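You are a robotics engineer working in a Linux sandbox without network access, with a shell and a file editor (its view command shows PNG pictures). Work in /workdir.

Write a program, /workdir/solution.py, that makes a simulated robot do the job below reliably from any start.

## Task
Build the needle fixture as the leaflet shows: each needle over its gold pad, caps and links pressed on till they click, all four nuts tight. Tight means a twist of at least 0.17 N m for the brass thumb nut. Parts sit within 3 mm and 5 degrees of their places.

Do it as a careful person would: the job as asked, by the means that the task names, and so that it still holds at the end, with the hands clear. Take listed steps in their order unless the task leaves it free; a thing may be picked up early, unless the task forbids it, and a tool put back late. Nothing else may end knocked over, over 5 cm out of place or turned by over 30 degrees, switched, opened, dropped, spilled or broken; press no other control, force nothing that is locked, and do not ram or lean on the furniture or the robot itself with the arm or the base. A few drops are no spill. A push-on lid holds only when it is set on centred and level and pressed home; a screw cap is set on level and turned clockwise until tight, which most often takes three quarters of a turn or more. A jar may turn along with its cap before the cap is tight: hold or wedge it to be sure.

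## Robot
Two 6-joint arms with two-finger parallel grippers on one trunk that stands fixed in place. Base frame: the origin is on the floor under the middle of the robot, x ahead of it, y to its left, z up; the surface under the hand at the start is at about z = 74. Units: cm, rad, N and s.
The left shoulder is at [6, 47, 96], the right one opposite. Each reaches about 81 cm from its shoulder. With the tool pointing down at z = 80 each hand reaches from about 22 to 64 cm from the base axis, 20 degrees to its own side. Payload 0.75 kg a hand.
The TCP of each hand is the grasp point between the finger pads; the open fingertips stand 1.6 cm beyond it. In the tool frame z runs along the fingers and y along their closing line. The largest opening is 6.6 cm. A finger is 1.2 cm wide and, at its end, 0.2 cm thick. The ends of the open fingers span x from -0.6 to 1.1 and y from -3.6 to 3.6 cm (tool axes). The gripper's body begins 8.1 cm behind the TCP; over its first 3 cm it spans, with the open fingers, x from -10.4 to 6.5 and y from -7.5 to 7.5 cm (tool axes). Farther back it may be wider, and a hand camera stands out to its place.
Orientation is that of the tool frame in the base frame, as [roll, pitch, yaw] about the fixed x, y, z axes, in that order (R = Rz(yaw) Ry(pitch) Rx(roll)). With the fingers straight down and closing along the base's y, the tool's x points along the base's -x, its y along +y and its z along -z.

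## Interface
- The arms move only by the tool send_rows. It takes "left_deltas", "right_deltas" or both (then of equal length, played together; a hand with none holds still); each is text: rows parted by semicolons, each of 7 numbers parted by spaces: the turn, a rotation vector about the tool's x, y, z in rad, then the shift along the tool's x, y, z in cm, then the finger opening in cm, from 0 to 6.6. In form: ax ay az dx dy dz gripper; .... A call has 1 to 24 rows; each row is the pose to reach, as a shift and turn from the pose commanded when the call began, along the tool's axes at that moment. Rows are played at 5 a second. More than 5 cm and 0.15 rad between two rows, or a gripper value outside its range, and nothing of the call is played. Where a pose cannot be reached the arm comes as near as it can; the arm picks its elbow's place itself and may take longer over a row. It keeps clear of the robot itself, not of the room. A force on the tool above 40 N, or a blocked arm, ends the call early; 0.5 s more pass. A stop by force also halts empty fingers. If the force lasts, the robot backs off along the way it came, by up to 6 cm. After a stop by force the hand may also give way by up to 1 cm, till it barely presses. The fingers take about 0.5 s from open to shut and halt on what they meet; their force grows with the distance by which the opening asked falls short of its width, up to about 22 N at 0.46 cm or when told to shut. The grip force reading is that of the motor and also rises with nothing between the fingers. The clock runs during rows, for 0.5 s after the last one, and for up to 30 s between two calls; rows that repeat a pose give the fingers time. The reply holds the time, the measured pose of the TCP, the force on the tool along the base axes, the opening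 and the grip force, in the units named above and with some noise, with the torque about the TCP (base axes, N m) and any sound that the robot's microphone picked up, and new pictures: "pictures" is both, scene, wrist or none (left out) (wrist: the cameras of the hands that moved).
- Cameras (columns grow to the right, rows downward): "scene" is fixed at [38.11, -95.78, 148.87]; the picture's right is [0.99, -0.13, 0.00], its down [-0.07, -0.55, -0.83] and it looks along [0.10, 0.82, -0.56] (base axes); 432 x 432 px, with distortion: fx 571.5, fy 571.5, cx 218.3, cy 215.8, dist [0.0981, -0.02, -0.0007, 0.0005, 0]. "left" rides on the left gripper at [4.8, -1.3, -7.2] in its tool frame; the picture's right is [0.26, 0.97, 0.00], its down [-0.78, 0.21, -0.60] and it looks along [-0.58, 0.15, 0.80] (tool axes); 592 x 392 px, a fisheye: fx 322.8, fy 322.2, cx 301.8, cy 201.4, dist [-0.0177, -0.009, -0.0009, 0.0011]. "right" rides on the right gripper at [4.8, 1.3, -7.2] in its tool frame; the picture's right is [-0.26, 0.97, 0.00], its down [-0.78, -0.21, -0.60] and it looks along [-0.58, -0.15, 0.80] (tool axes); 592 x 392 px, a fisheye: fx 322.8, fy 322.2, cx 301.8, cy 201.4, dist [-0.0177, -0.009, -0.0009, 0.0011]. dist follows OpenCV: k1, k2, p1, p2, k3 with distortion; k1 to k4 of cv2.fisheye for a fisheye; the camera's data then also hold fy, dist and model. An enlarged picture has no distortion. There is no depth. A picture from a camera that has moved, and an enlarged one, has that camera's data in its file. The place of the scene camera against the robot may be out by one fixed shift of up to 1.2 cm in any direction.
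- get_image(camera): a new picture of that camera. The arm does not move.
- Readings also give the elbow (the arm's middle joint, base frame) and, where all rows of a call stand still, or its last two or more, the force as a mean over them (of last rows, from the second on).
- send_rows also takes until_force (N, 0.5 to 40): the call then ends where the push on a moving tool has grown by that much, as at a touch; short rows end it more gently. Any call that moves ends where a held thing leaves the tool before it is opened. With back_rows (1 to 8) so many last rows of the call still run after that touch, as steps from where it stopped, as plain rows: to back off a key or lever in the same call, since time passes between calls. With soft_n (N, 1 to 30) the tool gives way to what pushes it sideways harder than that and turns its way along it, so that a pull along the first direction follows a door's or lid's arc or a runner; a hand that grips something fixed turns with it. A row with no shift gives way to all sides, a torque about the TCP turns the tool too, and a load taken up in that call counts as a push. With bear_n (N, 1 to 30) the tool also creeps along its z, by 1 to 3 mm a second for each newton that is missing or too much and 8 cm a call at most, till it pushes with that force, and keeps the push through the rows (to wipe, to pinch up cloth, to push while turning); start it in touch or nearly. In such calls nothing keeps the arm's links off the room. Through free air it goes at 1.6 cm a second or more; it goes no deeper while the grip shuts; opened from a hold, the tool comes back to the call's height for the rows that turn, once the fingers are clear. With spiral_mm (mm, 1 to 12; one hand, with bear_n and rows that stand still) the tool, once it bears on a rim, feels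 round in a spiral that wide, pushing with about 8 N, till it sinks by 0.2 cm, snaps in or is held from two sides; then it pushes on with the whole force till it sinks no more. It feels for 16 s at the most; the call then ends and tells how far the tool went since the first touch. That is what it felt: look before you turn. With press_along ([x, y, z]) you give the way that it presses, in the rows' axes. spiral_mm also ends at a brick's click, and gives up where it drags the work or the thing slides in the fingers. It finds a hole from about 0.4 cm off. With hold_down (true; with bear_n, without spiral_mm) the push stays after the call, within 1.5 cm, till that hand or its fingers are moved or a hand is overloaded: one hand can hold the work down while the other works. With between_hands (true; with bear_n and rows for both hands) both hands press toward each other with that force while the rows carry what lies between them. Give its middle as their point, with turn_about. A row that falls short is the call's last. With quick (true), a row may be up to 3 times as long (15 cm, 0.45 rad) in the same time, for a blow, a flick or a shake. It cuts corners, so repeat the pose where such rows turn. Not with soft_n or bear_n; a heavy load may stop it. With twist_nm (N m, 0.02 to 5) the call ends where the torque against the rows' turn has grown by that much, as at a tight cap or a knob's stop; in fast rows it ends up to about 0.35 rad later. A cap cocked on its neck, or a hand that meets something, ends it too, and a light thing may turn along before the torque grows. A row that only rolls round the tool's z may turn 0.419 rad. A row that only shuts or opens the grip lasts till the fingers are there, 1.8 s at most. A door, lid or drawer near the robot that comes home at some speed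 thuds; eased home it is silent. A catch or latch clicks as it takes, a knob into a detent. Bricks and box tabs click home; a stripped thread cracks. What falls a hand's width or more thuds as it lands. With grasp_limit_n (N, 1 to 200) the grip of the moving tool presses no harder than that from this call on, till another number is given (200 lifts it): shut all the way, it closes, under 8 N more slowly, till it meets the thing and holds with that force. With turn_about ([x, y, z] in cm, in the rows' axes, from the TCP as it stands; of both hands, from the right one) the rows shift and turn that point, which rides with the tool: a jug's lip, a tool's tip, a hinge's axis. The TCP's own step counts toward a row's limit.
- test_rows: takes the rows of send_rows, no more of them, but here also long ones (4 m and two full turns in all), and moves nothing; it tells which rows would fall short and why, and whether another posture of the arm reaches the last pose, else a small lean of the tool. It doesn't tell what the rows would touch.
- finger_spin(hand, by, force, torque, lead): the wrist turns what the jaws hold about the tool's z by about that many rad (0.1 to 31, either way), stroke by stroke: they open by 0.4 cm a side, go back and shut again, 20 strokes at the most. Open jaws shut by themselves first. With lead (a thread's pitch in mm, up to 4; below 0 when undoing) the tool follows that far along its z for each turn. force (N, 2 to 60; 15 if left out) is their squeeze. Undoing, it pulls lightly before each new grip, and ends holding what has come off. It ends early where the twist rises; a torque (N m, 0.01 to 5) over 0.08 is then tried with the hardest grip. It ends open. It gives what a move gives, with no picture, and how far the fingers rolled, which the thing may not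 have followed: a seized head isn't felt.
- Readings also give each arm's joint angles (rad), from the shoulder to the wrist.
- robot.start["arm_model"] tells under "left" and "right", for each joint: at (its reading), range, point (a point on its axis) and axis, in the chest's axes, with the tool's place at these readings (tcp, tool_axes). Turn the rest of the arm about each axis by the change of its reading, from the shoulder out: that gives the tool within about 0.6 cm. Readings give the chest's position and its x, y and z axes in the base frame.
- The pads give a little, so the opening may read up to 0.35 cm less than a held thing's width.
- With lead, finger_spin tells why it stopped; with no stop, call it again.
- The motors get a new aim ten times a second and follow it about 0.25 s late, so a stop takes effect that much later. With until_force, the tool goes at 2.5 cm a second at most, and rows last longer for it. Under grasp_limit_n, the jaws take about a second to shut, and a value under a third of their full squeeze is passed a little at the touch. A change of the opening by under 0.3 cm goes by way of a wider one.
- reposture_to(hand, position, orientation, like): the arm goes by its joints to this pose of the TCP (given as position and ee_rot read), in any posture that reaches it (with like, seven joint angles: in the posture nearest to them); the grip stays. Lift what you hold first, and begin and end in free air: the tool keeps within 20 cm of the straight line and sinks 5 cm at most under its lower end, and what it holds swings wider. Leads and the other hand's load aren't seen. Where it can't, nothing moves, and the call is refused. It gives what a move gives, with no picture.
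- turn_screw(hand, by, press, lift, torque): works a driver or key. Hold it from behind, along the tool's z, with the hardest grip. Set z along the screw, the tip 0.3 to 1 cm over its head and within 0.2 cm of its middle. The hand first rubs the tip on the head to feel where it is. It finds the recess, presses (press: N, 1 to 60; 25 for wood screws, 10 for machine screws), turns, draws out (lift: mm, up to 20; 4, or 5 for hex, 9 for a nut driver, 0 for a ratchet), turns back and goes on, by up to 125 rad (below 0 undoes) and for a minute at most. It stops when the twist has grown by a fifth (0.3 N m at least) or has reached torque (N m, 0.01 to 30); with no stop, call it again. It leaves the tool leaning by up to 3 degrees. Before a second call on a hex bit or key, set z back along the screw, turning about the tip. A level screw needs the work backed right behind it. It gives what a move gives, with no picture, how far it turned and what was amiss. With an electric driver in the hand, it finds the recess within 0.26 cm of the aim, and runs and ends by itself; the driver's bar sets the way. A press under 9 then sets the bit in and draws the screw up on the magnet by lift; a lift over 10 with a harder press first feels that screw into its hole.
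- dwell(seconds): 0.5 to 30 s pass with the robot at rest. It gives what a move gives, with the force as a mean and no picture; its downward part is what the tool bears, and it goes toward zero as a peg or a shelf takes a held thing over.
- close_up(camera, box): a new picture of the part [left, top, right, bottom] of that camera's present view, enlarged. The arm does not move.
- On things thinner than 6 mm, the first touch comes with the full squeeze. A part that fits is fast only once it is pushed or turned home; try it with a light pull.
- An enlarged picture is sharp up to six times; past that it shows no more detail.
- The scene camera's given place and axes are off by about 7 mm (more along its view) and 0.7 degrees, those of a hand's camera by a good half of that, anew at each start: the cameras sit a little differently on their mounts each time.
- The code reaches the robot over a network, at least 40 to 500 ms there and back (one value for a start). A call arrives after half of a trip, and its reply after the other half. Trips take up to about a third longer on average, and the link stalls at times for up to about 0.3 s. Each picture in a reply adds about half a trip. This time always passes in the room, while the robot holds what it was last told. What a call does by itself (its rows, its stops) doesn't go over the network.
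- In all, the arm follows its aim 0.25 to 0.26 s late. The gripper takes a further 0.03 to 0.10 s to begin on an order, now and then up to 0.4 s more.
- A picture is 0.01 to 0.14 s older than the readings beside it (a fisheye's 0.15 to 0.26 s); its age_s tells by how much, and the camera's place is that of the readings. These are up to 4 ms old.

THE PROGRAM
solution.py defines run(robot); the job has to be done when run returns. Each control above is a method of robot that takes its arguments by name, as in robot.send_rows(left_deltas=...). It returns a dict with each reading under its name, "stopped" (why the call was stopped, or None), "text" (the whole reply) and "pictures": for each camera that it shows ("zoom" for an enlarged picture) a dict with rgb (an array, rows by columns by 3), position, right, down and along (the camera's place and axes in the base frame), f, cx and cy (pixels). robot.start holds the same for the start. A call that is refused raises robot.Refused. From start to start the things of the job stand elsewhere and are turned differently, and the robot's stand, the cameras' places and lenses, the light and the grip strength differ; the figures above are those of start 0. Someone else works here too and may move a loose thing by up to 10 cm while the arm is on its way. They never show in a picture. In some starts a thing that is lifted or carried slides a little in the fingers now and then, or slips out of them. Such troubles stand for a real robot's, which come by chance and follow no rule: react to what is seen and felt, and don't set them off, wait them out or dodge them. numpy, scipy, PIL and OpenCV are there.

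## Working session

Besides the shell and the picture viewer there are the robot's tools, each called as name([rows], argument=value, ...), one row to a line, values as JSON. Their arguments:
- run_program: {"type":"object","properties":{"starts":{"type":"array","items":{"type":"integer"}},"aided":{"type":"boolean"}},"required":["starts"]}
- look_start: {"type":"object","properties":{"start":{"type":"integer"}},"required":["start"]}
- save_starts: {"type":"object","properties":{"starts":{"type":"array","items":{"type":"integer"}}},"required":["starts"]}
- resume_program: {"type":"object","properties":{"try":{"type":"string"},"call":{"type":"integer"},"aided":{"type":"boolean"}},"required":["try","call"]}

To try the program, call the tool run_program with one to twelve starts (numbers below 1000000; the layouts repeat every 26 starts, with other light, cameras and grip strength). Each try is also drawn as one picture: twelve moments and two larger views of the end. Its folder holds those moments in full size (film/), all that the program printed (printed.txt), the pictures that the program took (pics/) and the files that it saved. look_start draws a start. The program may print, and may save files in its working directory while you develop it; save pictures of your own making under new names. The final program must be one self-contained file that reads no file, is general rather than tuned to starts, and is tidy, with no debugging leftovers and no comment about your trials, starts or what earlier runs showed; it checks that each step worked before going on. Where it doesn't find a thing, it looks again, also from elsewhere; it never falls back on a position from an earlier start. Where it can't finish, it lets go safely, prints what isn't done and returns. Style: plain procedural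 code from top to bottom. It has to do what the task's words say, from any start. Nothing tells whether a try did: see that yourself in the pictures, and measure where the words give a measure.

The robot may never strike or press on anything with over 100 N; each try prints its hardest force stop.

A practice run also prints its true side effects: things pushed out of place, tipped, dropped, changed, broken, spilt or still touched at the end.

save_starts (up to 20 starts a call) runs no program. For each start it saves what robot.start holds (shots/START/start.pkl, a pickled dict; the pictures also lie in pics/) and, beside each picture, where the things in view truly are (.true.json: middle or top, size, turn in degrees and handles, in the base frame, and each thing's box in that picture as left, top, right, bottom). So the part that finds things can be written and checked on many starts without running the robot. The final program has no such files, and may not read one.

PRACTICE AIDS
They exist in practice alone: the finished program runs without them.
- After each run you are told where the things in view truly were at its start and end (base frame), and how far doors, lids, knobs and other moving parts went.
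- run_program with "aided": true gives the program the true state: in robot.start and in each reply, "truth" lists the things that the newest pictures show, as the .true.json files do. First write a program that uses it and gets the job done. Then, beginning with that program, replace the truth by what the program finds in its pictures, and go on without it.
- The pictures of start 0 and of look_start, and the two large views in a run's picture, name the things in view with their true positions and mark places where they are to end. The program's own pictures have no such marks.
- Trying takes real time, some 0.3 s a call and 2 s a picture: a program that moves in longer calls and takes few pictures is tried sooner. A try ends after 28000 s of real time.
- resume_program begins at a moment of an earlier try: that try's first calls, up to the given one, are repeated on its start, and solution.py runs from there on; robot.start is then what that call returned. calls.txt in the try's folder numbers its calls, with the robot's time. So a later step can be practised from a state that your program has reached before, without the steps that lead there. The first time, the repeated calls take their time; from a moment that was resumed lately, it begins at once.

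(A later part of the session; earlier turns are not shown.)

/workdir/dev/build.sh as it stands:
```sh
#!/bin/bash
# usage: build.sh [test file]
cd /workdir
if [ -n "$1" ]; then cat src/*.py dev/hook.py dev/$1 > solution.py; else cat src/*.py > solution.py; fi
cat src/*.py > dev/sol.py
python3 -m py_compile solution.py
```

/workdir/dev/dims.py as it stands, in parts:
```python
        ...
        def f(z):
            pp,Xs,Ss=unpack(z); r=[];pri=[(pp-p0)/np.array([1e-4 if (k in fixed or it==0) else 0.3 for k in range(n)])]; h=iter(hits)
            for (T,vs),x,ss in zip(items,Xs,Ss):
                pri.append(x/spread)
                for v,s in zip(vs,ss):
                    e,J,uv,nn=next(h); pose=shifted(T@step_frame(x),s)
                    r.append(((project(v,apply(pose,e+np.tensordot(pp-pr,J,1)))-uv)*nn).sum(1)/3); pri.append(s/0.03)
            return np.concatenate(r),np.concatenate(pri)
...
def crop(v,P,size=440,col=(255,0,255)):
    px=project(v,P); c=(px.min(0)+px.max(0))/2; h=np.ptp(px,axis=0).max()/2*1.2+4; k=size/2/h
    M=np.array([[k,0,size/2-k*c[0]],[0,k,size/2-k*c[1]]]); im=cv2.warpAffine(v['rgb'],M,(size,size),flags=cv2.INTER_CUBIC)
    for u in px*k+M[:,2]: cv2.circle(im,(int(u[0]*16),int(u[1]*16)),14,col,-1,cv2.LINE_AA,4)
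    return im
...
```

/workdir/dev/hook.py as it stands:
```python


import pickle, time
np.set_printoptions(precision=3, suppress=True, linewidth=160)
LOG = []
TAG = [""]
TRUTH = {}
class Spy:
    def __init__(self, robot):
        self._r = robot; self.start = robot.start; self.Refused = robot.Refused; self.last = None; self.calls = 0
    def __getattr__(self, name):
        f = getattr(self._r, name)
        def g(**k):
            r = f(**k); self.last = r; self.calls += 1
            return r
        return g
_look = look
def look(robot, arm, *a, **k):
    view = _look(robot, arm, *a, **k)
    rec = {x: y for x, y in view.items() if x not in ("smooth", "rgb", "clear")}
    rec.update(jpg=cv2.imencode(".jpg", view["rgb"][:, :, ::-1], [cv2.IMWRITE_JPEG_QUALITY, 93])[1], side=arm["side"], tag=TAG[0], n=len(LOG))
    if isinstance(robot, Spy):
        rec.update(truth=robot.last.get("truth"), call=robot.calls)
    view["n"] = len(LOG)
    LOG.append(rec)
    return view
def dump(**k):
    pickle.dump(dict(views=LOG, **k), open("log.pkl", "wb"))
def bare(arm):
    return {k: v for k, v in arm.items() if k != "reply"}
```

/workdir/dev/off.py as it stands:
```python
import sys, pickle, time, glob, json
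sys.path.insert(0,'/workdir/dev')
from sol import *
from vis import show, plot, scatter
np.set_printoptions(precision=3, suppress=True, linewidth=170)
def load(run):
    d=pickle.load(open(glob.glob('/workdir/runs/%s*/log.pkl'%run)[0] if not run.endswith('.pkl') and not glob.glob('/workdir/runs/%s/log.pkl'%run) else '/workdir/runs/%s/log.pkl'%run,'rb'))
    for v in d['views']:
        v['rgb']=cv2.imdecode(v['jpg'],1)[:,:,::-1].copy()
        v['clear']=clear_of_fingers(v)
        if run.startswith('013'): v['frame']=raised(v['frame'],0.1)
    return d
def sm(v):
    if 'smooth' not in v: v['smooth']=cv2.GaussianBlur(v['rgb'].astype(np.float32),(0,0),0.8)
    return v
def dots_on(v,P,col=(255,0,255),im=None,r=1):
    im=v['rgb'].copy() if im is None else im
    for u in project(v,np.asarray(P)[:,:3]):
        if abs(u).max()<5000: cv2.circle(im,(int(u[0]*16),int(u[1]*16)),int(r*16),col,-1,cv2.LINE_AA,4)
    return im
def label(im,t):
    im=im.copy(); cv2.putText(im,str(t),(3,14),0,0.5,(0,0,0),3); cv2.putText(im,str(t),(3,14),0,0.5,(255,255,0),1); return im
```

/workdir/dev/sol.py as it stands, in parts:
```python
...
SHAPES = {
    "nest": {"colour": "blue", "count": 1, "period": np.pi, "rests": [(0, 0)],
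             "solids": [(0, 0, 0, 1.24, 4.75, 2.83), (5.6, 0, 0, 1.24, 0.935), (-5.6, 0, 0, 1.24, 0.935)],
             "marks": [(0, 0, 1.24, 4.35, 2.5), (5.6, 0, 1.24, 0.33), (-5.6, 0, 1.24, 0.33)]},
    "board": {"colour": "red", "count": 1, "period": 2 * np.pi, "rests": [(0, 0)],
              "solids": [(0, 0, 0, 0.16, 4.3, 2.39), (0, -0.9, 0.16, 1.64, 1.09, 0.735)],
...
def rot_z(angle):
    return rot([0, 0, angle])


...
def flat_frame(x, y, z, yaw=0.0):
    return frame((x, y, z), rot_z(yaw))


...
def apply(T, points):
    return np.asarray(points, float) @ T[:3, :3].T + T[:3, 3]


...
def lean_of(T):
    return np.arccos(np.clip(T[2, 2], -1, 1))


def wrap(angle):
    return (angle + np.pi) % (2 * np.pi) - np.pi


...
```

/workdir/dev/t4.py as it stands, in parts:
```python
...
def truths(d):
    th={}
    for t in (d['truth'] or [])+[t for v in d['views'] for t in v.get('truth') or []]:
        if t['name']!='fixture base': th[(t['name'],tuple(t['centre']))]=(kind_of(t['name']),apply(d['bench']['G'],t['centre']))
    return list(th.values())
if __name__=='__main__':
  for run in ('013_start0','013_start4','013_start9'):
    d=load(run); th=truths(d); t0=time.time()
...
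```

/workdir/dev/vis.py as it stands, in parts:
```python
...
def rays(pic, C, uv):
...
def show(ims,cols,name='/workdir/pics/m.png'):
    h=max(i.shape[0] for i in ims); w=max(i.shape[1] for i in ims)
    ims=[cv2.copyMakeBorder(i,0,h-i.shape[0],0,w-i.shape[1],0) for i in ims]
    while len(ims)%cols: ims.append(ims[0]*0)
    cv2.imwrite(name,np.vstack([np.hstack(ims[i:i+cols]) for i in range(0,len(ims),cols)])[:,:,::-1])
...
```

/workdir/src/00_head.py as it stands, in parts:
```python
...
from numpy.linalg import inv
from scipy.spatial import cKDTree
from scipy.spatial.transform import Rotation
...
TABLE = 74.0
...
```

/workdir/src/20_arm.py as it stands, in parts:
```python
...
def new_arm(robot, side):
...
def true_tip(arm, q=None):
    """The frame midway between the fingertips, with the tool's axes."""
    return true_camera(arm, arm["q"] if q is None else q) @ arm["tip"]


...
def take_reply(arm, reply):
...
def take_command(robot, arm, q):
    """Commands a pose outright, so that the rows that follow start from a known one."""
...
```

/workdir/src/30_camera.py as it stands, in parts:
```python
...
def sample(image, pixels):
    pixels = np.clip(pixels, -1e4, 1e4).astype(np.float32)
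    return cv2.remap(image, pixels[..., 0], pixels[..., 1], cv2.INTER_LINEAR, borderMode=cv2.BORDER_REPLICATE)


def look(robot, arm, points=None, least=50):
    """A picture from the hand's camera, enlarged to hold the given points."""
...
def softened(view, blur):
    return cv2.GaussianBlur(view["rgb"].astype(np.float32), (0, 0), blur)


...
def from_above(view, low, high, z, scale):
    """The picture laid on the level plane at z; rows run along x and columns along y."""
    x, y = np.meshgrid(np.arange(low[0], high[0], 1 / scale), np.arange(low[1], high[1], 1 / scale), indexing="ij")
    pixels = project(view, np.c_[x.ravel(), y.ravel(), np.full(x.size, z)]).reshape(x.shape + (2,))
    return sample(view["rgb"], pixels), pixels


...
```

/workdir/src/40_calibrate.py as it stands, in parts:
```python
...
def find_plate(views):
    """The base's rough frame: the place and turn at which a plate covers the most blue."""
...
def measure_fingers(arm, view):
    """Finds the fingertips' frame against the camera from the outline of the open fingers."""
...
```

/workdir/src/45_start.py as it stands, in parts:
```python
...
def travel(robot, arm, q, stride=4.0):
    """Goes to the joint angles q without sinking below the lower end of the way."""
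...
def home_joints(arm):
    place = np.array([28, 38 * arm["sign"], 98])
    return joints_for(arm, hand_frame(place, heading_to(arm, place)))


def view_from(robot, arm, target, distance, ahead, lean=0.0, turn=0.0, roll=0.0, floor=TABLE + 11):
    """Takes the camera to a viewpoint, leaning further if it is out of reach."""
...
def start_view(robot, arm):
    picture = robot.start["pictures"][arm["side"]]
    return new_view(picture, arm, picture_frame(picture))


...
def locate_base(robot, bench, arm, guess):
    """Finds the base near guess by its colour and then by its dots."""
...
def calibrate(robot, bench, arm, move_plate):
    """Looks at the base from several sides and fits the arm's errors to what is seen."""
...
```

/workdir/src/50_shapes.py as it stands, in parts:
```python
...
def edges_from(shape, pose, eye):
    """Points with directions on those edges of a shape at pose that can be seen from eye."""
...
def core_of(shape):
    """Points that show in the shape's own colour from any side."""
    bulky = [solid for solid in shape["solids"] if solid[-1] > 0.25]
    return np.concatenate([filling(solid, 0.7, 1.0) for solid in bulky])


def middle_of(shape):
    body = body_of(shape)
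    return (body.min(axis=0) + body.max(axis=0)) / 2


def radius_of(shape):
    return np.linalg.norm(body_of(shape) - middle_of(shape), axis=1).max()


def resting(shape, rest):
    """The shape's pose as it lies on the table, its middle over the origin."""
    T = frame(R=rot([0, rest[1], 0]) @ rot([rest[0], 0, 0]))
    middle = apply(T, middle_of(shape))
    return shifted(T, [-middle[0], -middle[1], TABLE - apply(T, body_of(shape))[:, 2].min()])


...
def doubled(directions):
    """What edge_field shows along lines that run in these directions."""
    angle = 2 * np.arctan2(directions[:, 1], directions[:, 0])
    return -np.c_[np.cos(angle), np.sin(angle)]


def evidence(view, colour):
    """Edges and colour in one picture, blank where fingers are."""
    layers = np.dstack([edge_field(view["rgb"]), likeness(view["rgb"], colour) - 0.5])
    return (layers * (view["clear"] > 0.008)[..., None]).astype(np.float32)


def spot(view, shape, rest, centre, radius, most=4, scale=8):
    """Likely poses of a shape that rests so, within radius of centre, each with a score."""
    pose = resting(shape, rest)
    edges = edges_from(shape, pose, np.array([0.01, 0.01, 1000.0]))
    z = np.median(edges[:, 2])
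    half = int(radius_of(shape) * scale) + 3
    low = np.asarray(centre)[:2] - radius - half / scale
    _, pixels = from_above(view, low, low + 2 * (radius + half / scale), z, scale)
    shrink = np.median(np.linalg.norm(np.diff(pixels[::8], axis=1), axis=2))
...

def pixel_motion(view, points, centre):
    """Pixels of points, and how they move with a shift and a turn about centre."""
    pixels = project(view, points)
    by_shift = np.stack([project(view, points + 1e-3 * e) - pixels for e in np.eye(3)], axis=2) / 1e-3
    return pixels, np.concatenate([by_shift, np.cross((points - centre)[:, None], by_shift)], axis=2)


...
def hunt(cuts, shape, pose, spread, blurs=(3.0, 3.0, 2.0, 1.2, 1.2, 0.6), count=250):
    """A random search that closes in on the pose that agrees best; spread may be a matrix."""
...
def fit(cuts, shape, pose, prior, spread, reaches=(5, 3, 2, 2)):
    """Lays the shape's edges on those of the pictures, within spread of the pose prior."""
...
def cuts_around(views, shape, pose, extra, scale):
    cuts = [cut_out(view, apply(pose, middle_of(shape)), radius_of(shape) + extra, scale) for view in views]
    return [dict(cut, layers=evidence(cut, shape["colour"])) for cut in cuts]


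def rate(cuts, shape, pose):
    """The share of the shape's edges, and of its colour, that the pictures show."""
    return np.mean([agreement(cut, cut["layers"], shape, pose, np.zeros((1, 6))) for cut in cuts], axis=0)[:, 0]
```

```bash
cd /workdir; python3 - <<'EOF'
p='src/50_shapes.py'; s=open(p).read()
i=s.index('def spot('); j=s.index('def pixel_motion')
s=s[:i]+'''def spot(view, shape, rest, centre, radius, most=4):
    """Likely poses of a shape that rests so, within radius of centre, each with a score."""
    pose = resting(shape, rest)
    edges = edges_from(shape, pose, np.array([0.01, 0.01, 1000.0]))
    scale = np.clip(30 / radius_of(shape), 5, 8)
    half = int(radius_of(shape) * scale) + 2
    low = np.asarray(centre)[:2] - radius - half / scale
    _, pixels = from_above(view, low, low + 2 * (radius + half / scale), np.median(edges[:, 2]), scale)
    shrink = np.median(np.linalg.norm(np.diff(pixels[::8], axis=1), axis=2))
    flat = {"rgb": sample(softened(view, 0.4 * shrink), pixels), "clear": sample(view["clear"], pixels)}
    layers = cv2.GaussianBlur(evidence(flat, shape["colour"]), (0, 0), 0.7)
    rows, columns = np.nonzero(layers[half:-half, half:-half, 2] > 0.2)
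    if len(rows) < 12:
        return []
    first = np.maximum([rows.min() - half, columns.min() - half], 0)
    layers = layers[first[0]:rows.max() + 3 * half, first[1]:columns.max() + 3 * half]
    size = [fft.next_fast_len(n, real=True) for n in layers.shape[:2]]
    spectrum = fft.rfft2(layers.transpose(2, 0, 1), size)
    period = shape["period"] if rest[0] % np.pi == 0 and rest[1] % np.pi == 0 else 2 * np.pi
    score = np.zeros(np.subtract(layers.shape[:2], 2 * half), np.float32)
    turn = score.copy()
    core = apply(pose, core_of(shape))
    for yaw in np.linspace(0, period, int(period * half / 2.5) + 1, endpoint=False):
        R, kernel = rot_z(yaw), np.zeros((2 * half + 1, 2 * half + 1, 3), np.float32)
        expected = np.c_[doubled((edges[:, 3:] @ R.T)[:, 1::-1]), np.zeros(len(edges))]
        for points, values in ((edges[:, :3], expected), (core, np.array([0, 0, 0.4]))):
            i, j = half - np.round((points @ R.T)[:, :2] * scale).astype(int).T
            np.add.at(kernel, (i, j), values / len(points))
        match = fft.irfft2((spectrum * fft.rfft2(kernel.transpose(2, 0, 1), size)).sum(axis=0), size)
        match = match[2 * half:len(layers), 2 * half:layers.shape[1]]
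        turn[match > score] = yaw
        score = np.maximum(score, match)
    peaks = np.argwhere((score == cv2.dilate(score, np.ones((11, 11)))) & (score > 0.35))
    found = [(score[i, j], flat_frame(*(low + (first + [i, j] + half) / scale), 0, turn[i, j]) @ pose) for i, j in peaks]
    return sorted(found, key=lambda item: -item[0])[:most]


'''+s[j:]
s+='''

def make_out(views, kind, guesses, slack, depth=0.0, tilt=0.004):
    """The pose of a part that agrees best with the views, from some guesses, and its score."""
    shape = SHAPES[kind]
    scale = np.clip(75 / radius_of(shape), 14, 28)
    cuts = cuts_around(views, shape, guesses[0], 2.5 * slack + 0.8 * depth + 0.5, scale)
    turn = 0.08 + 0.3 * tilt if shape["period"] or lean_of(guesses[0]) > 0.3 else 1e-3
    search = np.r_[np.diag([slack, slack, 0.05, tilt, tilt, turn]), [np.r_[depth * cuts[0]["frame"][:3, 2], 0, 0, 0]]]
    poses = [hunt(cuts, shape, guess, search) for guess in guesses]
    scores = [rate(cuts, shape, pose) @ [1, 0.4] for pose in poses]
    best = int(np.argmax(scores))
    cuts = cuts_around(views, shape, poses[best], 0.4, 1.6 * scale)
    pose = fit(cuts, shape, poses[best], guesses[best], np.array([3, 3, 0.1 + depth, tilt, tilt, 3 * turn]))
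    return pose, rate(cuts, shape, pose)
'''
open(p,'w').write(s)
p='src/00_head.py'; s=open(p).read()
s=s.replace('from scipy.spatial import cKDTree','from scipy import fft\nfrom scipy.spatial import cKDTree')
open(p,'w').write(s)
EOF
dev/build.sh; cd dev; sed -i 's/^from sol import \*/import os\nos.environ["OPENBLAS_NUM_THREADS"]="1"\nfrom sol import *\ncv2.setNumThreads(1)/' off.py; cat > t5.py <<'EOF'
from t4 import *
from vis import rays
from dims import crop
ims=[]
for run in ('013_start0','013_start4','013_start9'):
    d=load(run); th=truths(d); t0=time.time(); t1=0
    res={k:[] for k in SHAPES}
    for v in d['views']:
        if v['tag']!='survey' or v['rgb'].shape[0]!=592: continue
        r=rays(v,v['frame'][:3,:3],[296,296])[0]; c=v['frame'][:3,3]+r*(74-v['frame'][2,3])/r[2]
        for k,sh in SHAPES.items():
            for s,T in spot(v,sh,sh['rests'][0],c,16,most=5):
                if s<0.55: continue
                t=time.time()
                T,sc=make_out([v],k,[T],0.25,*((1.0,0.15) if 'arm' in k else ())); t1+=time.time()-t
                m=apply(T,middle_of(sh)); dist=min([np.linalg.norm((m-p)[:2]) for kk,p in th if kk==k] or [-1])
                res[k].append((sc[0]+0.4*sc[1],dist,sc,m[:2],v,T))
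    print(run,time.time()-t0,t1)
    for k in res:
        R=sorted(res[k],key=lambda a:-a[0])
        print('  %-11s'%k,'true',' '.join('%.2f/%.1f[%.1f]'%(*a[2],a[1]) for a in R if 0<=a[1]<1.5),' | false',' '.join('%.2f/%.1f(%.0f,%.0f)'%(*a[2],*a[3]) for a in [a for a in R if not 0<=a[1]<1.5][:4]))
        if 'arm' in k or 'link' in k:
            for a in R[:2 if 'black' in k else 1]: ims.append(label(crop(a[4],edges_from(SHAPES[k],a[5],a[4]['frame'][:3,3])[:,:3],240),k))
show(ims,8)
EOF
sed -i 's/^D={r:load(r) for r in (.*$/D={}/' dims.py; python3 t5.py
```

```text
013_start0 28.218708753585815 18.68710470199585
  nest        true 0.79/1.0[0.1] 0.79/1.0[0.1] 0.72/1.0[0.1]  | false 
  board       true 0.93/0.6[0.1] 0.89/0.5[0.1]  | false 
  cap         true 0.85/1.0[0.0] 0.79/1.0[0.0] 0.80/1.0[0.1] 0.79/1.0[0.1] 0.75/1.0[0.1] 0.73/1.0[0.1]  | false 0.44/0.8(44,-22) 0.41/0.7(33,-21) 0.36/0.8(34,-16) 0.34/0.8(34,-17)
  pillar      true 0.85/1.0[0.1] 0.85/1.0[0.0] 0.84/1.0[0.0] 0.80/1.0[0.1] 0.82/0.9[0.1] 0.78/1.0[0.0] 0.77/1.0[0.1] 0.74/1.0[0.1] 0.28/1.0[1.3] 0.27/1.0[1.1] 0.23/1.0[1.2]  | false 0.65/0.9(35,11) 0.48/1.0(50,-18) 0.38/1.0(64,18) 0.36/1.0(50,-18)
  nut         true 0.79/1.0[0.0] 0.77/1.0[0.0] 0.75/1.0[0.1] 0.75/1.0[0.0] 0.79/0.1[0.0]  | false 0.74/1.0(45,-22) 0.73/1.0(45,-22) 0.87/0.1(45,-22) 0.20/0.9(53,11)
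  red link    true   | false 0.65/1.0(49,25) 0.64/1.0(49,25) 0.61/0.9(59,3) 0.45/1.0(43,-9)
  black link  true   | false 0.54/1.0(29,4) 0.49/1.0(29,-9) 0.49/1.0(29,-10) 0.48/1.0(30,2)
  red arm     true 0.92/1.0[1.2]  | false 0.82/0.0(34,7) 0.81/0.0(53,14) 0.42/0.9(39,-11) 0.70/0.0(53,14)
  yellow arm  true 0.88/1.0[0.2] 0.80/1.0[0.2]  | false 0.92/0.0(60,15) 0.51/0.7(52,16) 0.55/0.6(52,16) 0.49/0.4(57,10)
  green arm   true 0.82/1.0[0.1]  | false 
  black arm   true 0.81/0.9[0.1] 0.86/0.3[0.0]  | false 0.65/0.7(51,20) 0.93/0.0(60,15) 0.63/0.7(52,20) 0.56/0.7(57,20)
013_start4 27.452714204788208 17.964117527008057
  nest        true 0.75/1.0[0.0] 0.74/1.0[0.1] 0.73/0.9[0.1]  | false 
  board       true 0.91/0.6[0.1] 0.91/0.6[0.0]  | false 
  cap         true 0.75/1.0[0.1] 0.73/1.0[0.0] 0.73/1.0[0.1]  | false 0.43/0.8(31,9) 0.33/0.8(39,-8) 0.33/0.8(45,-15) 0.35/0.7(31,9)
  pillar      true 0.85/1.0[0.1] 0.82/1.0[0.0] 0.82/1.0[0.0] 0.81/1.0[0.0] 0.81/1.0[0.2] 0.78/1.0[0.1] 0.76/1.0[0.2] 0.77/1.0[0.0] 0.74/1.0[0.1] 0.31/1.0[1.4] 0.29/1.0[1.4] 0.24/1.0[1.4] 0.18/1.0[1.1]  | false 0.38/1.0(32,-26) 0.44/0.7(39,10) 0.33/1.0(44,21) 0.33/1.0(61,21)
  nut         true 0.77/1.0[0.2] 0.77/1.0[0.1] 0.77/1.0[0.2] 0.74/1.0[0.1] 0.71/0.9[0.2] 0.71/0.9[0.2] 0.84/0.2[0.1] 0.27/0.9[0.4]  | false 0.78/1.0(58,-19) 0.28/0.9(42,13) 0.31/0.8(42,13) 0.23/0.8(42,12)
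  red link    true   | false 0.59/1.0(57,5) 0.37/1.0(41,17) 0.29/1.0(42,17) 0.36/0.7(53,16)
  black link  true   | false 0.54/1.0(27,4) 0.50/1.0(27,-4) 0.50/1.0(27,-6) 0.49/1.0(27,-8)
  red arm     true 0.83/1.0[1.1]  | false 0.80/0.0(63,21) 0.38/1.0(37,-8) 0.39/0.9(37,-8) 0.40/0.4(55,20)
  yellow arm  true 0.94/0.9[0.2] 0.87/1.0[0.7] 0.83/1.0[0.3]  | false 0.83/0.0(58,27) 0.81/0.0(57,18) 0.56/0.4(43,16) 0.52/0.4(46,12)
  green arm   true 0.85/1.0[1.2]  | false 0.81/0.0(57,18) 0.70/0.0(63,20) 0.39/0.4(55,23)
  black arm   true 0.80/0.9[0.6]  | false 0.42/1.0(59,-32) 0.50/0.7(47,-31) 0.57/0.5(45,-31) 0.41/0.9(47,16)
013_start9 24.710737943649292 13.67057728767395
  nest        true 0.81/1.0[0.0] 0.80/1.0[0.1] 0.73/1.0[0.0]  | false 
  board       true 0.90/0.6[0.1] 0.88/0.6[0.1] 0.88/0.6[0.1]  | false 
  cap         true 0.76/1.0[0.0] 0.74/1.0[0.0] 0.70/1.0[0.0]  | false 0.33/1.0(44,-6) 0.37/0.7(48,-10)
  pillar      true 0.86/1.0[0.1] 0.79/1.0[0.0] 0.79/1.0[0.0] 0.79/1.0[0.1] 0.81/0.9[0.1] 0.78/1.0[0.0] 0.77/1.0[0.1] 0.76/0.9[0.1] 0.28/1.0[1.2] 0.24/1.0[1.1]  | false 0.43/1.0(31,21) 0.37/1.0(33,-6) 0.32/1.0(44,30) 0.31/1.0(63,-5)
  nut         true 0.80/1.0[0.1] 0.76/1.0[0.1] 0.74/1.0[0.1] 0.73/1.0[0.0] 0.70/1.0[0.1] 0.69/1.0[0.1] 0.67/0.9[0.1] 0.67/0.9[0.1]  | false 0.71/1.0(49,-10) 0.74/0.2(49,-10) 0.26/0.7(63,37)
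  red link    true   | false 0.65/1.0(39,36) 0.31/0.8(39,3) 0.24/1.0(41,7) 0.23/1.0(42,2)
  black link  true   | false 0.76/0.8(59,37) 0.75/0.8(59,37) 0.61/0.9(28,-2) 0.52/1.0(52,-21)
  red arm     true 0.81/1.0[0.4]  | false 0.40/0.9(39,2) 0.72/0.0(58,23) 0.36/0.7(39,2)
  yellow arm  true 0.81/1.0[0.0] 0.42/0.6[1.4]  | false 0.84/0.0(52,35)
  green arm   true 0.71/1.0[0.5]  | false 
  black arm   true 0.77/1.0[0.7] 0.53/0.9[0.1]  | false 0.71/0.8(49,-26) 0.54/1.0(54,32) 0.55/0.7(47,9) 0.59/0.5(46,-22)
```

View /workdir/pics/m.png

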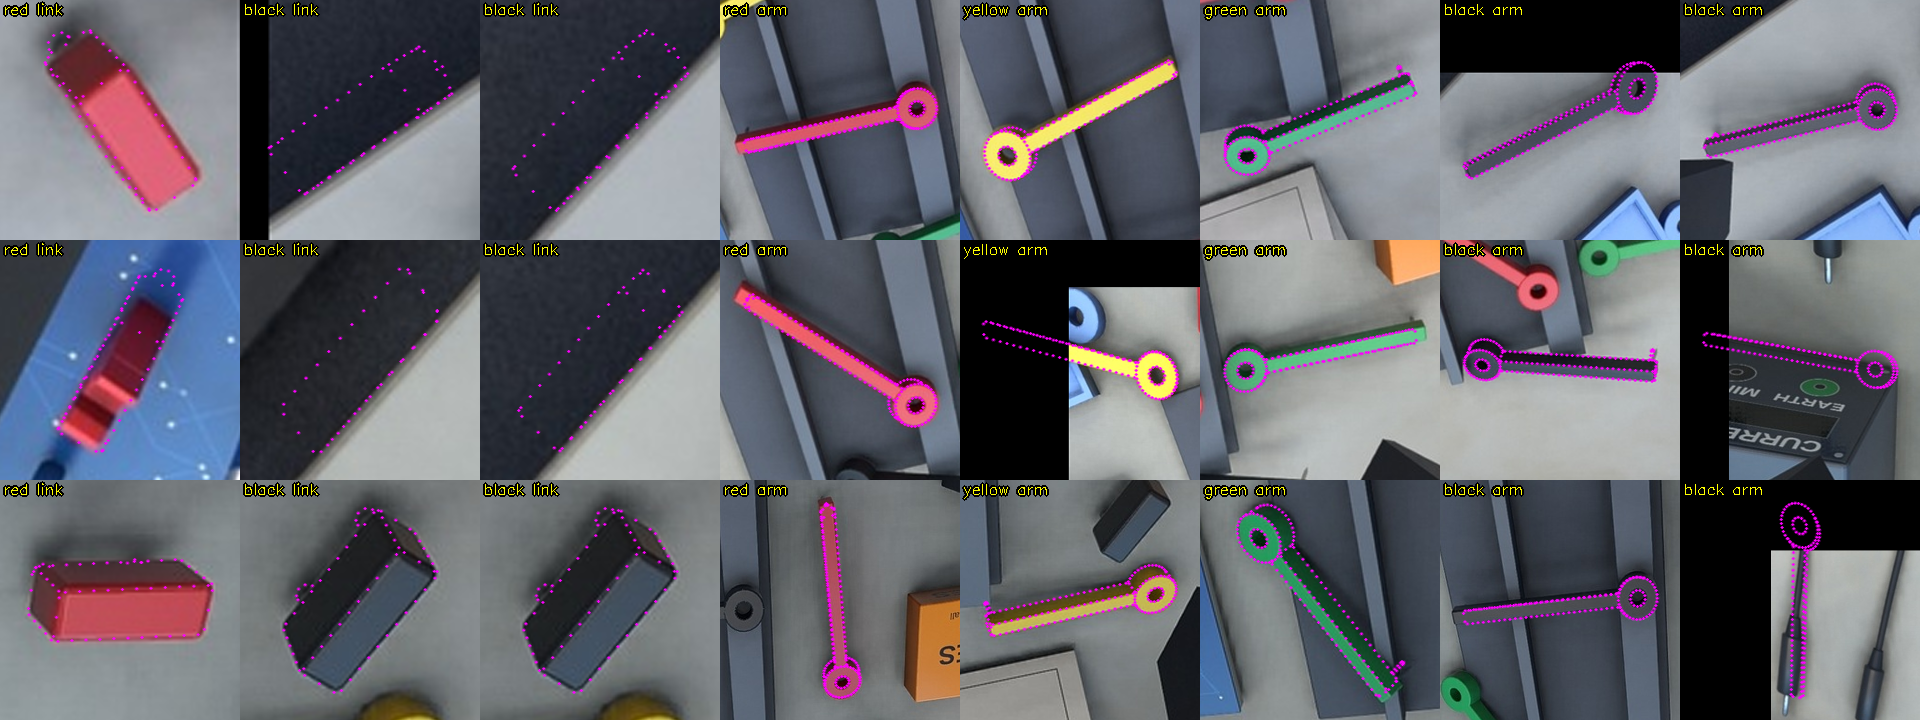

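```bash
cd /workdir/dev; cat > t2.py <<'EOF'
from off import *
for st in range(20):
    th={}
    for f in glob.glob('../shots/%d/pics/*.true.json'%st):
        for t in json.load(open(f))['things']: th[(t['name'],tuple(t['centre']))]=t
    b=[t for t in th.values() if t['name']=='fixture base'][0]['centre']
    s='%2d base %s '%(st,b[:2])
    for t in th.values():
        if t['name']=='fixture base': continue
        c=np.array(t['centre'][:2]); sh=min([np.array([6,47]),np.array([6,-47])],key=lambda p:np.linalg.norm(c-p)); r=np.linalg.norm(c-sh)
        if r>61:
            s+='| %s (%.0f,%.0f) r%.0f '%(t['name'].split()[-1] if 'arm' not in t['name'] else t['name'][0]+'arm',*c,r)
            if 'arm' in t['name'] or 'board' in t['name']:
                s+='off%.0f t%d '%(np.degrees(wrap(np.radians(t['yaw']-90)-np.arctan2(*(c-sh)[::-1]))),t['tilt'])
    print(s)
EOF
python3 t2.py
```

```text
 0 base [55.5, -1.5] | garm (64,19) r64 off127 t0 
 1 base [55.5, 8.5] | pillar (61,-6) r69 | pillar (60,-12) r65 | nut (65,-15) r67 | nut (55,-6) r64 
 2 base [60.5, -6.5] | pillar (71,-22) r70 | pillar (73,-29) r70 | barm (60,10) r66 off-125 t39 | nut (66,-22) r65 
 3 base [55.5, -6.5] | rarm (59,11) r64 off-54 t0 
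 4 base [55.5, -1.5] | pillar (63,-25) r61 | barm (64,20) r64 off110 t23 
 5 base [55.5, -1.5] | garm (62,19) r63 off-116 t0 | nut (67,-16) r69 | nut (65,-20) r64 
 6 base [55.5, 8.5] | board (57,-9) r63 off157 t0 
 7 base [55.5, -1.5] | rarm (65,26) r62 off121 t9 | nut (71,-23) r69 | nut (65,-16) r67 
 8 base [55.5, -1.5] | rarm (68,26) r66 off-135 t9 | pillar (64,-16) r66 | garm (61,15) r64 off-68 t25 
 9 base [55.5, 8.5] | pillar (60,-11) r65 | pillar (65,-4) r73 | nut (54,-8) r62 
10 base [55.5, -1.5] | garm (62,22) r61 off59 t16 | nut (61,-19) r62 
11 base [55.5, 3.5] | garm (63,19) r63 off-92 t0 | pillar (66,-11) r70 | nut (61,-11) r65 
12 base [55.5, -11.5] | rarm (62,6) r69 off38 t5 | garm (63,14) r66 off-130 t10 | barm (52,6) r62 off-49 t0 
13 base [55.5, 8.5] | pillar (60,-13) r63 | pillar (54,-7) r62 | pillar (58,-9) r64 | barm (72,36) r67 off92 t9 
14 base [55.5, -1.5] | garm (65,25) r63 off98 t10 | pillar (69,-18) r69 
15 base [55.5, -1.5] | nut (66,-19) r66 
16 base [55.5, -1.5] | garm (61,17) r63 off-61 t0 | nut (66,-15) r68 | nut (68,-24) r66 
17 base [50.5, -16.5] | pillar (61,-11) r66 | rarm (55,8) r63 off-136 t9 | garm (56,1) r68 off-48 t0 | barm (49,-1) r63 off35 t90 
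18 base [55.5, -1.5] | yarm (68,26) r66 off135 t10 | pillar (64,-22) r63 | nut (63,-17) r65 
19 base [55.5, -1.5] | rarm (60,16) r62 off176 t6 | pillar (62,-21) r61 | pillar (58,-15) r61 | garm (73,25) r71 off-180 t10 | pillar (62,-16) r64 
```

```bash
cd /workdir; cat >> src/45_start.py <<'EOF'


def look_down(robot, arm, target, turn=0.0):
    """A wide picture of the table round target, or None if the arm can't get over it."""
    if not view_from(robot, arm, np.r_[target[:2], TABLE], 34, 0.33, 0.0, turn):
        return None
    camera = inv(arm["tip"])[:3, 3]
    return look(robot, arm, apply(true_tip(arm), [camera + [-0.4, -0.13, 1]]), least=140)
EOF
cat > dev/e11.py <<'EOF'

def run(robot):
    robot = Spy(robot)
    cv2.setNumThreads(1)
    arms = {s: new_arm(robot, s) for s in ("left", "right")}
    bench = {}
    try:
        body(robot, arms, bench)
    finally:
        dump(arms={s: bare(a) for s, a in arms.items()}, bench=bench, truth=robot.start.get("truth"))

def body(robot, arms, bench):
    t0 = time.process_time()
    views = []
    for arm in arms.values():
        take_reply(arm, robot.start)
        measure_fingers(arm, start_view(robot, arm))
        views.append(start_view(robot, arm))
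    plate = find_plate(views)
    for arm in arms.values():
        take_command(robot, arm, home_joints(arm))
    R, L = arms["right"], arms["left"]
    TAG[0] = "base"
    locate_base(robot, bench, R, plate[:3, 3])
    calibrate(robot, bench, R, True)
    things = {}
    for t in robot.start["truth"]:
        things[(t["name"], round(t["centre"][0]), round(t["centre"][1]))] = t
    b = [t for t in things.values() if t["name"] == "fixture base"][0]
    G = bench["plate"] @ inv(flat_frame(b["centre"][0], b["centre"][1], 75.1, np.radians(b["yaw"] + 90)))
    bench["G"] = G
    P = bench["plate"][:3, 3]
    for arm in (R, L):
        if arm is L:
            TAG[0] = "base"
            calibrate(robot, bench, L, False)
        TAG[0] = "survey"
        for dx, dy in ((-20, 0), (-20, -14), (-20, -27), (-6, -27), (-6, -14), (8, -14), (8, -27)) if arm is R else ((8, 14), (8, 27), (-6, 27), (-6, 14), (-20, 14), (-20, 27)):
            target = np.array([P[0] + dx, P[1] + dy, TABLE])
            if look_down(robot, arm, target) is not None:
                LOG[-1]["target"] = target
                look(robot, arm)
        mine = [t for t in things.values() if "needle" in t["name"] and (t["centre"][1] > -3) == (arm is L)]
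        for t in mine:
            TAG[0] = t["name"]
            c = apply(G, t["centre"]); r = 6
            for ahead, lean, turn, roll in ((0.3, 0.0, 0.0, 0.3), (0.3, 0.35, 0.0, -0.35)):
                if view_from(robot, arm, c, 23, ahead, lean, turn, roll):
                    look(robot, arm, c + r * np.array([[1, 0, 0], [-1, 0, 0], [0, 1, 0], [0, -1, 0]]), least=40)
                    LOG[-1]["thing"] = t
        travel(robot, arm, home_joints(arm))
    print(len(LOG), "views", robot.calls, "calls", time.process_time() - t0)
EOF
dev/build.sh e11.py
```

```text
(no output)
```

run_program(starts=[2,5,7,8,13,17], aided=true)

```text
start 2: the program ran to its end; ended at 146 s after 90 calls; force stops 0; side effects: none; picture: runs/014_start2/film.png
truly, at the start (base frame, cm): fixture base middle [60.5, -6.5, 76.5], turned -90.0 degrees; board nest middle [44.4, -7.3, 74.6], turned 6.0 degrees; red test board middle [39.6, -17.5, 74.8], turned -75.0 degrees; steel pillar middle [48.3, -32.1, 75.2], turned 167.0 degrees; red needle arm middle [45.6, 1.0, 74.5], turned -51.0 degrees; steel pillar middle [71.2, -22.1, 75.2], turned 89.0 degrees; yellow needle arm middle [52.6, 11.8, 75.9], turned 0.0 degrees; steel pillar middle [45.9, -18.3, 75.2], turned 9.0 degrees; green needle arm middle [38.1, 20.0, 74.5], turned 87.0 degrees; steel pillar middle [73.4, -29.0, 75.2], turned -160.0 degrees; black needle arm middle [60.2, 10.2, 75.6], turned -69.0 degrees; white retaining cap middle [49.5, 20.1, 74.8], turned 27.0 degrees; white retaining cap middle [62.6, -29.7, 74.8], turned 1.0 degrees; brass thumb nut middle [58.4, -24.6, 75.0], turned -124.0 degrees; brass thumb nut middle [47.5, -22.5, 75.0], turned 121.0 degrees; brass thumb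 nut middle [65.7, -22.5, 75.0], turned -163.0 degrees
truly, at the end (base frame, cm): fixture base middle [60.5, -6.5, 76.5], turned -90.0 degrees; board nest middle [44.4, -7.3, 74.6], turned 6.0 degrees; red test board middle [39.6, -17.5, 74.8], turned -75.0 degrees; steel pillar middle [48.3, -32.1, 75.2], turned 167.0 degrees; red needle arm middle [45.6, 1.0, 74.5], turned -51.0 degrees; steel pillar middle [71.2, -22.1, 75.2], turned 89.0 degrees; yellow needle arm middle [52.6, 11.8, 75.9], turned 0.0 degrees; steel pillar middle [45.9, -18.3, 75.2], turned 9.0 degrees; green needle arm middle [38.1, 20.0, 74.5], turned 87.0 degrees; steel pillar middle [73.4, -29.0, 75.2], turned -160.0 degrees; black needle arm middle [60.2, 10.2, 75.6], turned -69.0 degrees; white retaining cap middle [49.5, 20.1, 74.8], turned 27.0 degrees; white retaining cap middle [62.6, -29.7, 74.8], turned 1.0 degrees; brass thumb nut middle [58.4, -24.6, 75.0], turned -124.0 degrees; brass thumb nut middle [47.5, -22.5, 75.0], turned 121.0 degrees; brass thumb nut middle [65.7, -22.5, 75.0], turned -163.0 degrees
50 views 90 calls 25.148140061

start 5: the program ran to its end; ended at 119 s after 90 calls; force stops 0; side effects: none; picture: runs/014_start5/film.png
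truly, at the start (base frame, cm): fixture base middle [55.5, -1.5, 76.5], turned -90.0 degrees; board nest middle [37.3, 5.7, 74.6], turned -92.0 degrees; red test board middle [38.2, -7.8, 74.8], turned -95.0 degrees; steel pillar middle [59.3, -17.5, 75.2], turned 12.0 degrees; red needle arm middle [43.6, 25.4, 74.5], turned 80.0 degrees; steel pillar middle [47.2, -17.4, 75.2], turned -87.0 degrees; yellow needle arm middle [47.6, 16.8, 75.9], turned 0.0 degrees; steel pillar middle [43.4, -23.3, 75.2], turned -162.0 degrees; green needle arm middle [62.2, 19.1, 75.9], turned -52.0 degrees; steel pillar middle [39.1, -22.5, 75.2], turned -25.0 degrees; black needle arm middle [55.3, 20.8, 75.9], turned -4.0 degrees; white retaining cap middle [52.9, -18.4, 74.8], turned 86.0 degrees; white retaining cap middle [33.7, -19.3, 74.8], turned 0.0 degrees; brass thumb nut middle [55.5, -23.5, 75.0], turned 95.0 degrees; brass thumb nut middle [67.4, -15.6, 75.0], turned 82.0 degrees; brass thumb nut middle [64.6, -20.5, 75.0], turned 72.0 degrees
truly, at the end (base frame, cm): fixture base middle [55.5, -1.5, 76.5], turned -90.0 degrees; board nest middle [37.3, 5.7, 74.6], turned -92.0 degrees; steel pillar middle [59.3, -17.5, 75.2], turned 12.0 degrees; red needle arm middle [43.6, 25.4, 74.5], turned 80.0 degrees; yellow needle arm middle [47.6, 16.8, 75.9], turned 0.0 degrees; steel pillar middle [43.4, -23.3, 75.2], turned -162.0 degrees; green needle arm middle [62.2, 19.1, 75.9], turned -52.0 degrees; black needle arm middle [55.3, 20.8, 75.9], turned -4.0 degrees; white retaining cap middle [52.9, -18.4, 74.8], turned 86.0 degrees; white retaining cap middle [33.7, -19.3, 74.8], turned 0.0 degrees; brass thumb nut middle [55.5, -23.5, 75.0], turned 95.0 degrees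; brass thumb nut middle [67.4, -15.6, 75.0], turned 82.0 degrees; brass thumb nut middle [64.6, -20.5, 75.0], turned 72.0 degrees; brass thumb nut middle [63.0, -24.9, 75.0], turned 85.0 degrees; red supply link middle [31.0, 7.2, 75.6], turned -159.0 degrees; black supply link middle [32.3, 23.3, 75.6], turned 174.0 degrees
50 views 90 calls 24.453045271

start 7: the program ran to its end; ended at 128 s after 84 calls; force stops 0; side effects: none; picture: runs/014_start7/film.png
truly, at the start (base frame, cm): fixture base middle [55.5, -1.5, 76.5], turned -90.0 degrees; board nest middle [41.9, -1.2, 74.6], turned -92.0 degrees; red test board middle [39.8, -13.8, 74.8], turned 161.0 degrees; steel pillar middle [32.2, -19.7, 75.2], turned 161.0 degrees; red needle arm middle [64.6, 26.3, 74.5], turned -168.0 degrees; steel pillar middle [34.3, -2.7, 75.2], turned 156.0 degrees; yellow needle arm middle [48.2, 24.4, 74.5], turned -79.0 degrees; steel pillar middle [59.5, -22.3, 75.2], turned 77.0 degrees; green needle arm middle [46.5, 4.4, 74.6], turned 95.0 degrees; steel pillar middle [51.7, -23.5, 75.2], turned 172.0 degrees; black needle arm middle [52.2, 16.3, 75.9], turned 0.0 degrees; white retaining cap middle [35.0, 4.3, 74.8], turned 25.0 degrees; white retaining cap middle [37.5, -27.5, 74.8], turned -10.0 degrees; brass thumb nut middle [70.6, -23.2, 75.0], turned 35.0 degrees; brass thumb nut middle [65.2, -16.3, 75.0], turned -112.0 degrees; brass thumb nut middle [44.0, -28.6, 75.0], turned 45.0 degrees
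truly, at the end (base frame, cm): fixture base middle [55.5, -1.5, 76.5], turned -90.0 degrees; board nest middle [41.9, -1.2, 74.6], turned -92.0 degrees; red test board middle [39.8, -13.8, 74.8], turned 161.0 degrees; steel pillar middle [32.2, -19.7, 75.2], turned 161.0 degrees; red needle arm middle [64.6, 26.3, 74.5], turned -168.0 degrees; steel pillar middle [34.3, -2.7, 75.2], turned 156.0 degrees; yellow needle arm middle [48.2, 24.4, 74.5], turned -79.0 degrees; steel pillar middle [59.5, -22.3, 75.2], turned 77.0 degrees; green needle arm middle [46.5, 4.4, 74.6], turned 95.0 degrees; steel pillar middle [51.7, -23.5, 75.2], turned 172.0 degrees; black needle arm middle [52.2, 16.3, 75.9], turned 0.0 degrees; white retaining cap middle [35.0, 4.3, 74.8], turned 25.0 degrees; white retaining cap middle [37.5, -27.5, 74.8], turned -10.0 degrees; brass thumb nut middle [70.6, -23.2, 75.0], turned 35.0 degrees; brass thumb nut middle [65.2, -16.3, 75.0], turned -112.0 degrees; brass thumb nut middle [44.0, -28.6, 75.0], turned 45.0 degrees
47 views 84 calls 24.134500346

start 8: the program ran to its end; ended at 128 s after 88 calls; force stops 0; side effects: none; picture: runs/014_start8/film.png
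truly, at the start (base frame, cm): fixture base middle [55.5, -1.5, 76.5], turned -90.0 degrees; board nest middle [41.5, 3.7, 74.6], turned -87.0 degrees; red test board middle [40.8, -11.3, 74.8], turned -98.0 degrees; steel pillar middle [52.2, -22.3, 75.2], turned 131.0 degrees; red needle arm middle [68.5, 26.4, 74.5], turned -63.0 degrees; steel pillar middle [63.9, -16.2, 75.2], turned -117.0 degrees; yellow needle arm middle [43.0, 9.0, 75.4], turned 30.0 degrees; steel pillar middle [56.7, -23.1, 75.2], turned -38.0 degrees; green needle arm middle [60.9, 14.6, 76.0], turned -9.0 degrees; steel pillar middle [46.7, -16.7, 75.2], turned -160.0 degrees; black needle arm middle [52.2, 16.3, 75.9], turned 0.0 degrees; white retaining cap middle [32.7, 4.4, 74.8], turned -107.0 degrees; white retaining cap middle [33.7, -2.8, 74.8], turned -24.0 degrees; brass thumb nut middle [41.9, -24.6, 75.0], turned 7.0 degrees; brass thumb nut middle [34.1, -11.8, 75.0], turned -51.0 degrees; brass thumb nut middle [56.3, -17.5, 75.0], turned -170.0 degrees
truly, at the end (base frame, cm): fixture base middle [55.5, -1.5, 76.5], turned -90.0 degrees; board nest middle [41.5, 3.7, 74.6], turned -87.0 degrees; red test board middle [40.8, -11.3, 74.8], turned -98.0 degrees; steel pillar middle [52.2, -22.3, 75.2], turned 131.0 degrees; red needle arm middle [68.5, 26.4, 74.5], turned -63.0 degrees; steel pillar middle [63.9, -16.2, 75.2], turned -117.0 degrees; yellow needle arm middle [43.0, 9.0, 75.4], turned 30.0 degrees; steel pillar middle [56.7, -23.1, 75.2], turned -38.0 degrees; green needle arm middle [60.9, 14.6, 76.0], turned -9.0 degrees; steel pillar middle [46.7, -16.7, 75.2], turned -160.0 degrees; black needle arm middle [52.2, 16.3, 75.9], turned 0.0 degrees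; brass thumb nut middle [41.9, -24.6, 75.0], turned 7.0 degrees; brass thumb nut middle [56.3, -17.5, 75.0], turned -170.0 degrees; brass thumb nut middle [47.8, -26.4, 75.0], turned -61.0 degrees; black supply link middle [43.3, 25.3, 75.6], turned 16.0 degrees; gas sensor pack middle [37.5, 33.5, 75.5], turned -87.0 degrees
49 views 88 calls 25.180726389

start 13: the program ran to its end; ended at 113 s after 88 calls; force stops 0; side effects: none; picture: runs/014_start13/film.png
truly, at the start (base frame, cm): fixture base middle [55.5, 8.5, 76.5], turned -90.0 degrees; board nest middle [41.5, 13.7, 74.6], turned -87.0 degrees; red test board middle [35.3, -1.0, 74.8], turned -14.0 degrees; steel pillar middle [59.6, -13.3, 75.2], turned 126.0 degrees; red needle arm middle [48.5, 31.9, 75.9], turned -176.0 degrees; steel pillar middle [53.5, -7.1, 75.2], turned -77.0 degrees; yellow needle arm middle [41.2, 18.8, 75.1], turned 115.0 degrees; steel pillar middle [57.5, -9.2, 75.2], turned -64.0 degrees; green needle arm middle [57.7, 28.3, 75.8], turned -127.0 degrees; steel pillar middle [42.4, -2.4, 75.2], turned -88.0 degrees; black needle arm middle [71.9, 36.0, 74.5], turned 173.0 degrees; white retaining cap middle [33.1, 11.3, 74.8], turned -68.0 degrees; white retaining cap middle [33.8, -17.2, 74.8], turned -179.0 degrees; brass thumb nut middle [43.7, -11.5, 75.0], turned 157.0 degrees; brass thumb nut middle [49.3, -11.4, 75.0], turned 176.0 degrees; brass thumb nut middle [33.2, -7.4, 75.0], turned 98.0 degrees
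truly, at the end (base frame, cm): fixture base middle [55.5, 8.5, 76.5], turned -90.0 degrees; board nest middle [41.5, 13.7, 74.6], turned -87.0 degrees; red test board middle [35.3, -1.0, 74.8], turned -14.0 degrees; steel pillar middle [59.6, -13.3, 75.2], turned 126.0 degrees; red needle arm middle [48.5, 31.9, 75.9], turned -176.0 degrees; steel pillar middle [53.5, -7.1, 75.2], turned -77.0 degrees; yellow needle arm middle [41.2, 18.8, 75.1], turned 115.0 degrees; steel pillar middle [57.5, -9.2, 75.2], turned -64.0 degrees; green needle arm middle [57.7, 28.3, 75.8], turned -127.0 degrees; black needle arm middle [71.9, 36.0, 74.5], turned 173.0 degrees; white retaining cap middle [33.1, 11.3, 74.8], turned -68.0 degrees; white retaining cap middle [33.8, -17.2, 74.8], turned -179.0 degrees; brass thumb nut middle [49.3, -11.4, 75.0], turned 176.0 degrees; brass thumb nut middle [33.2, -7.4, 75.0], turned 98.0 degrees; brass thumb nut middle [55.0, -14.1, 75.0], turned -88.0 degrees; red supply link middle [33.3, 17.4, 75.6], turned 165.0 degrees
49 views 88 calls 24.632385015

start 17: the program ran to its end; ended at 126 s after 86 calls; force stops 0; side effects: none; picture: runs/014_start17/film.png
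truly, at the start (base frame, cm): fixture base middle [50.5, -16.5, 76.5], turned -90.0 degrees; board nest middle [32.7, -38.2, 74.6], turned -142.0 degrees; red test board middle [32.3, -25.2, 74.8], turned -95.0 degrees; steel pillar middle [61.2, -11.1, 75.2], turned 3.0 degrees; red needle arm middle [55.0, 7.8, 74.5], turned -85.0 degrees; steel pillar middle [46.8, -40.7, 75.2], turned -167.0 degrees; yellow needle arm middle [37.9, -11.1, 74.5], turned -78.0 degrees; steel pillar middle [28.8, -10.2, 75.2], turned -93.0 degrees; green needle arm middle [55.8, 0.6, 75.9], turned -1.0 degrees; steel pillar middle [55.3, -29.6, 75.2], turned -99.0 degrees; black needle arm middle [48.8, -0.7, 75.1], turned 172.0 degrees; white retaining cap middle [47.3, -33.4, 74.8], turned -19.0 degrees; white retaining cap middle [33.5, -5.6, 74.8], turned -83.0 degrees; brass thumb nut middle [30.1, -14.7, 75.0], turned -169.0 degrees; brass thumb nut middle [36.2, -16.1, 75.0], turned 134.0 degrees; brass thumb nut middle [55.2, -38.5, 75.0], turned 80.0 degrees
truly, at the end (base frame, cm): fixture base middle [50.5, -16.5, 76.5], turned -90.0 degrees; board nest middle [32.7, -38.2, 74.6], turned -142.0 degrees; red test board middle [32.3, -25.2, 74.8], turned -95.0 degrees; steel pillar middle [61.2, -11.1, 75.2], turned 3.0 degrees; red needle arm middle [55.0, 7.8, 74.5], turned -85.0 degrees; steel pillar middle [46.8, -40.7, 75.2], turned -167.0 degrees; yellow needle arm middle [37.9, -11.1, 74.5], turned -78.0 degrees; steel pillar middle [28.8, -10.2, 75.2], turned -93.0 degrees; green needle arm middle [55.8, 0.6, 75.9], turned -1.0 degrees; steel pillar middle [55.3, -29.6, 75.2], turned -99.0 degrees; black needle arm middle [48.8, -0.7, 75.1], turned 172.0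 degrees; white retaining cap middle [47.3, -33.4, 74.8], turned -19.0 degrees; white retaining cap middle [33.5, -5.6, 74.8], turned -83.0 degrees; brass thumb nut middle [30.1, -14.7, 75.0], turned -169.0 degrees; brass thumb nut middle [36.2, -16.1, 75.0], turned 134.0 degrees; brass thumb nut middle [55.2, -38.5, 75.0], turned 80.0 degrees
48 views 86 calls 24.767283856
```

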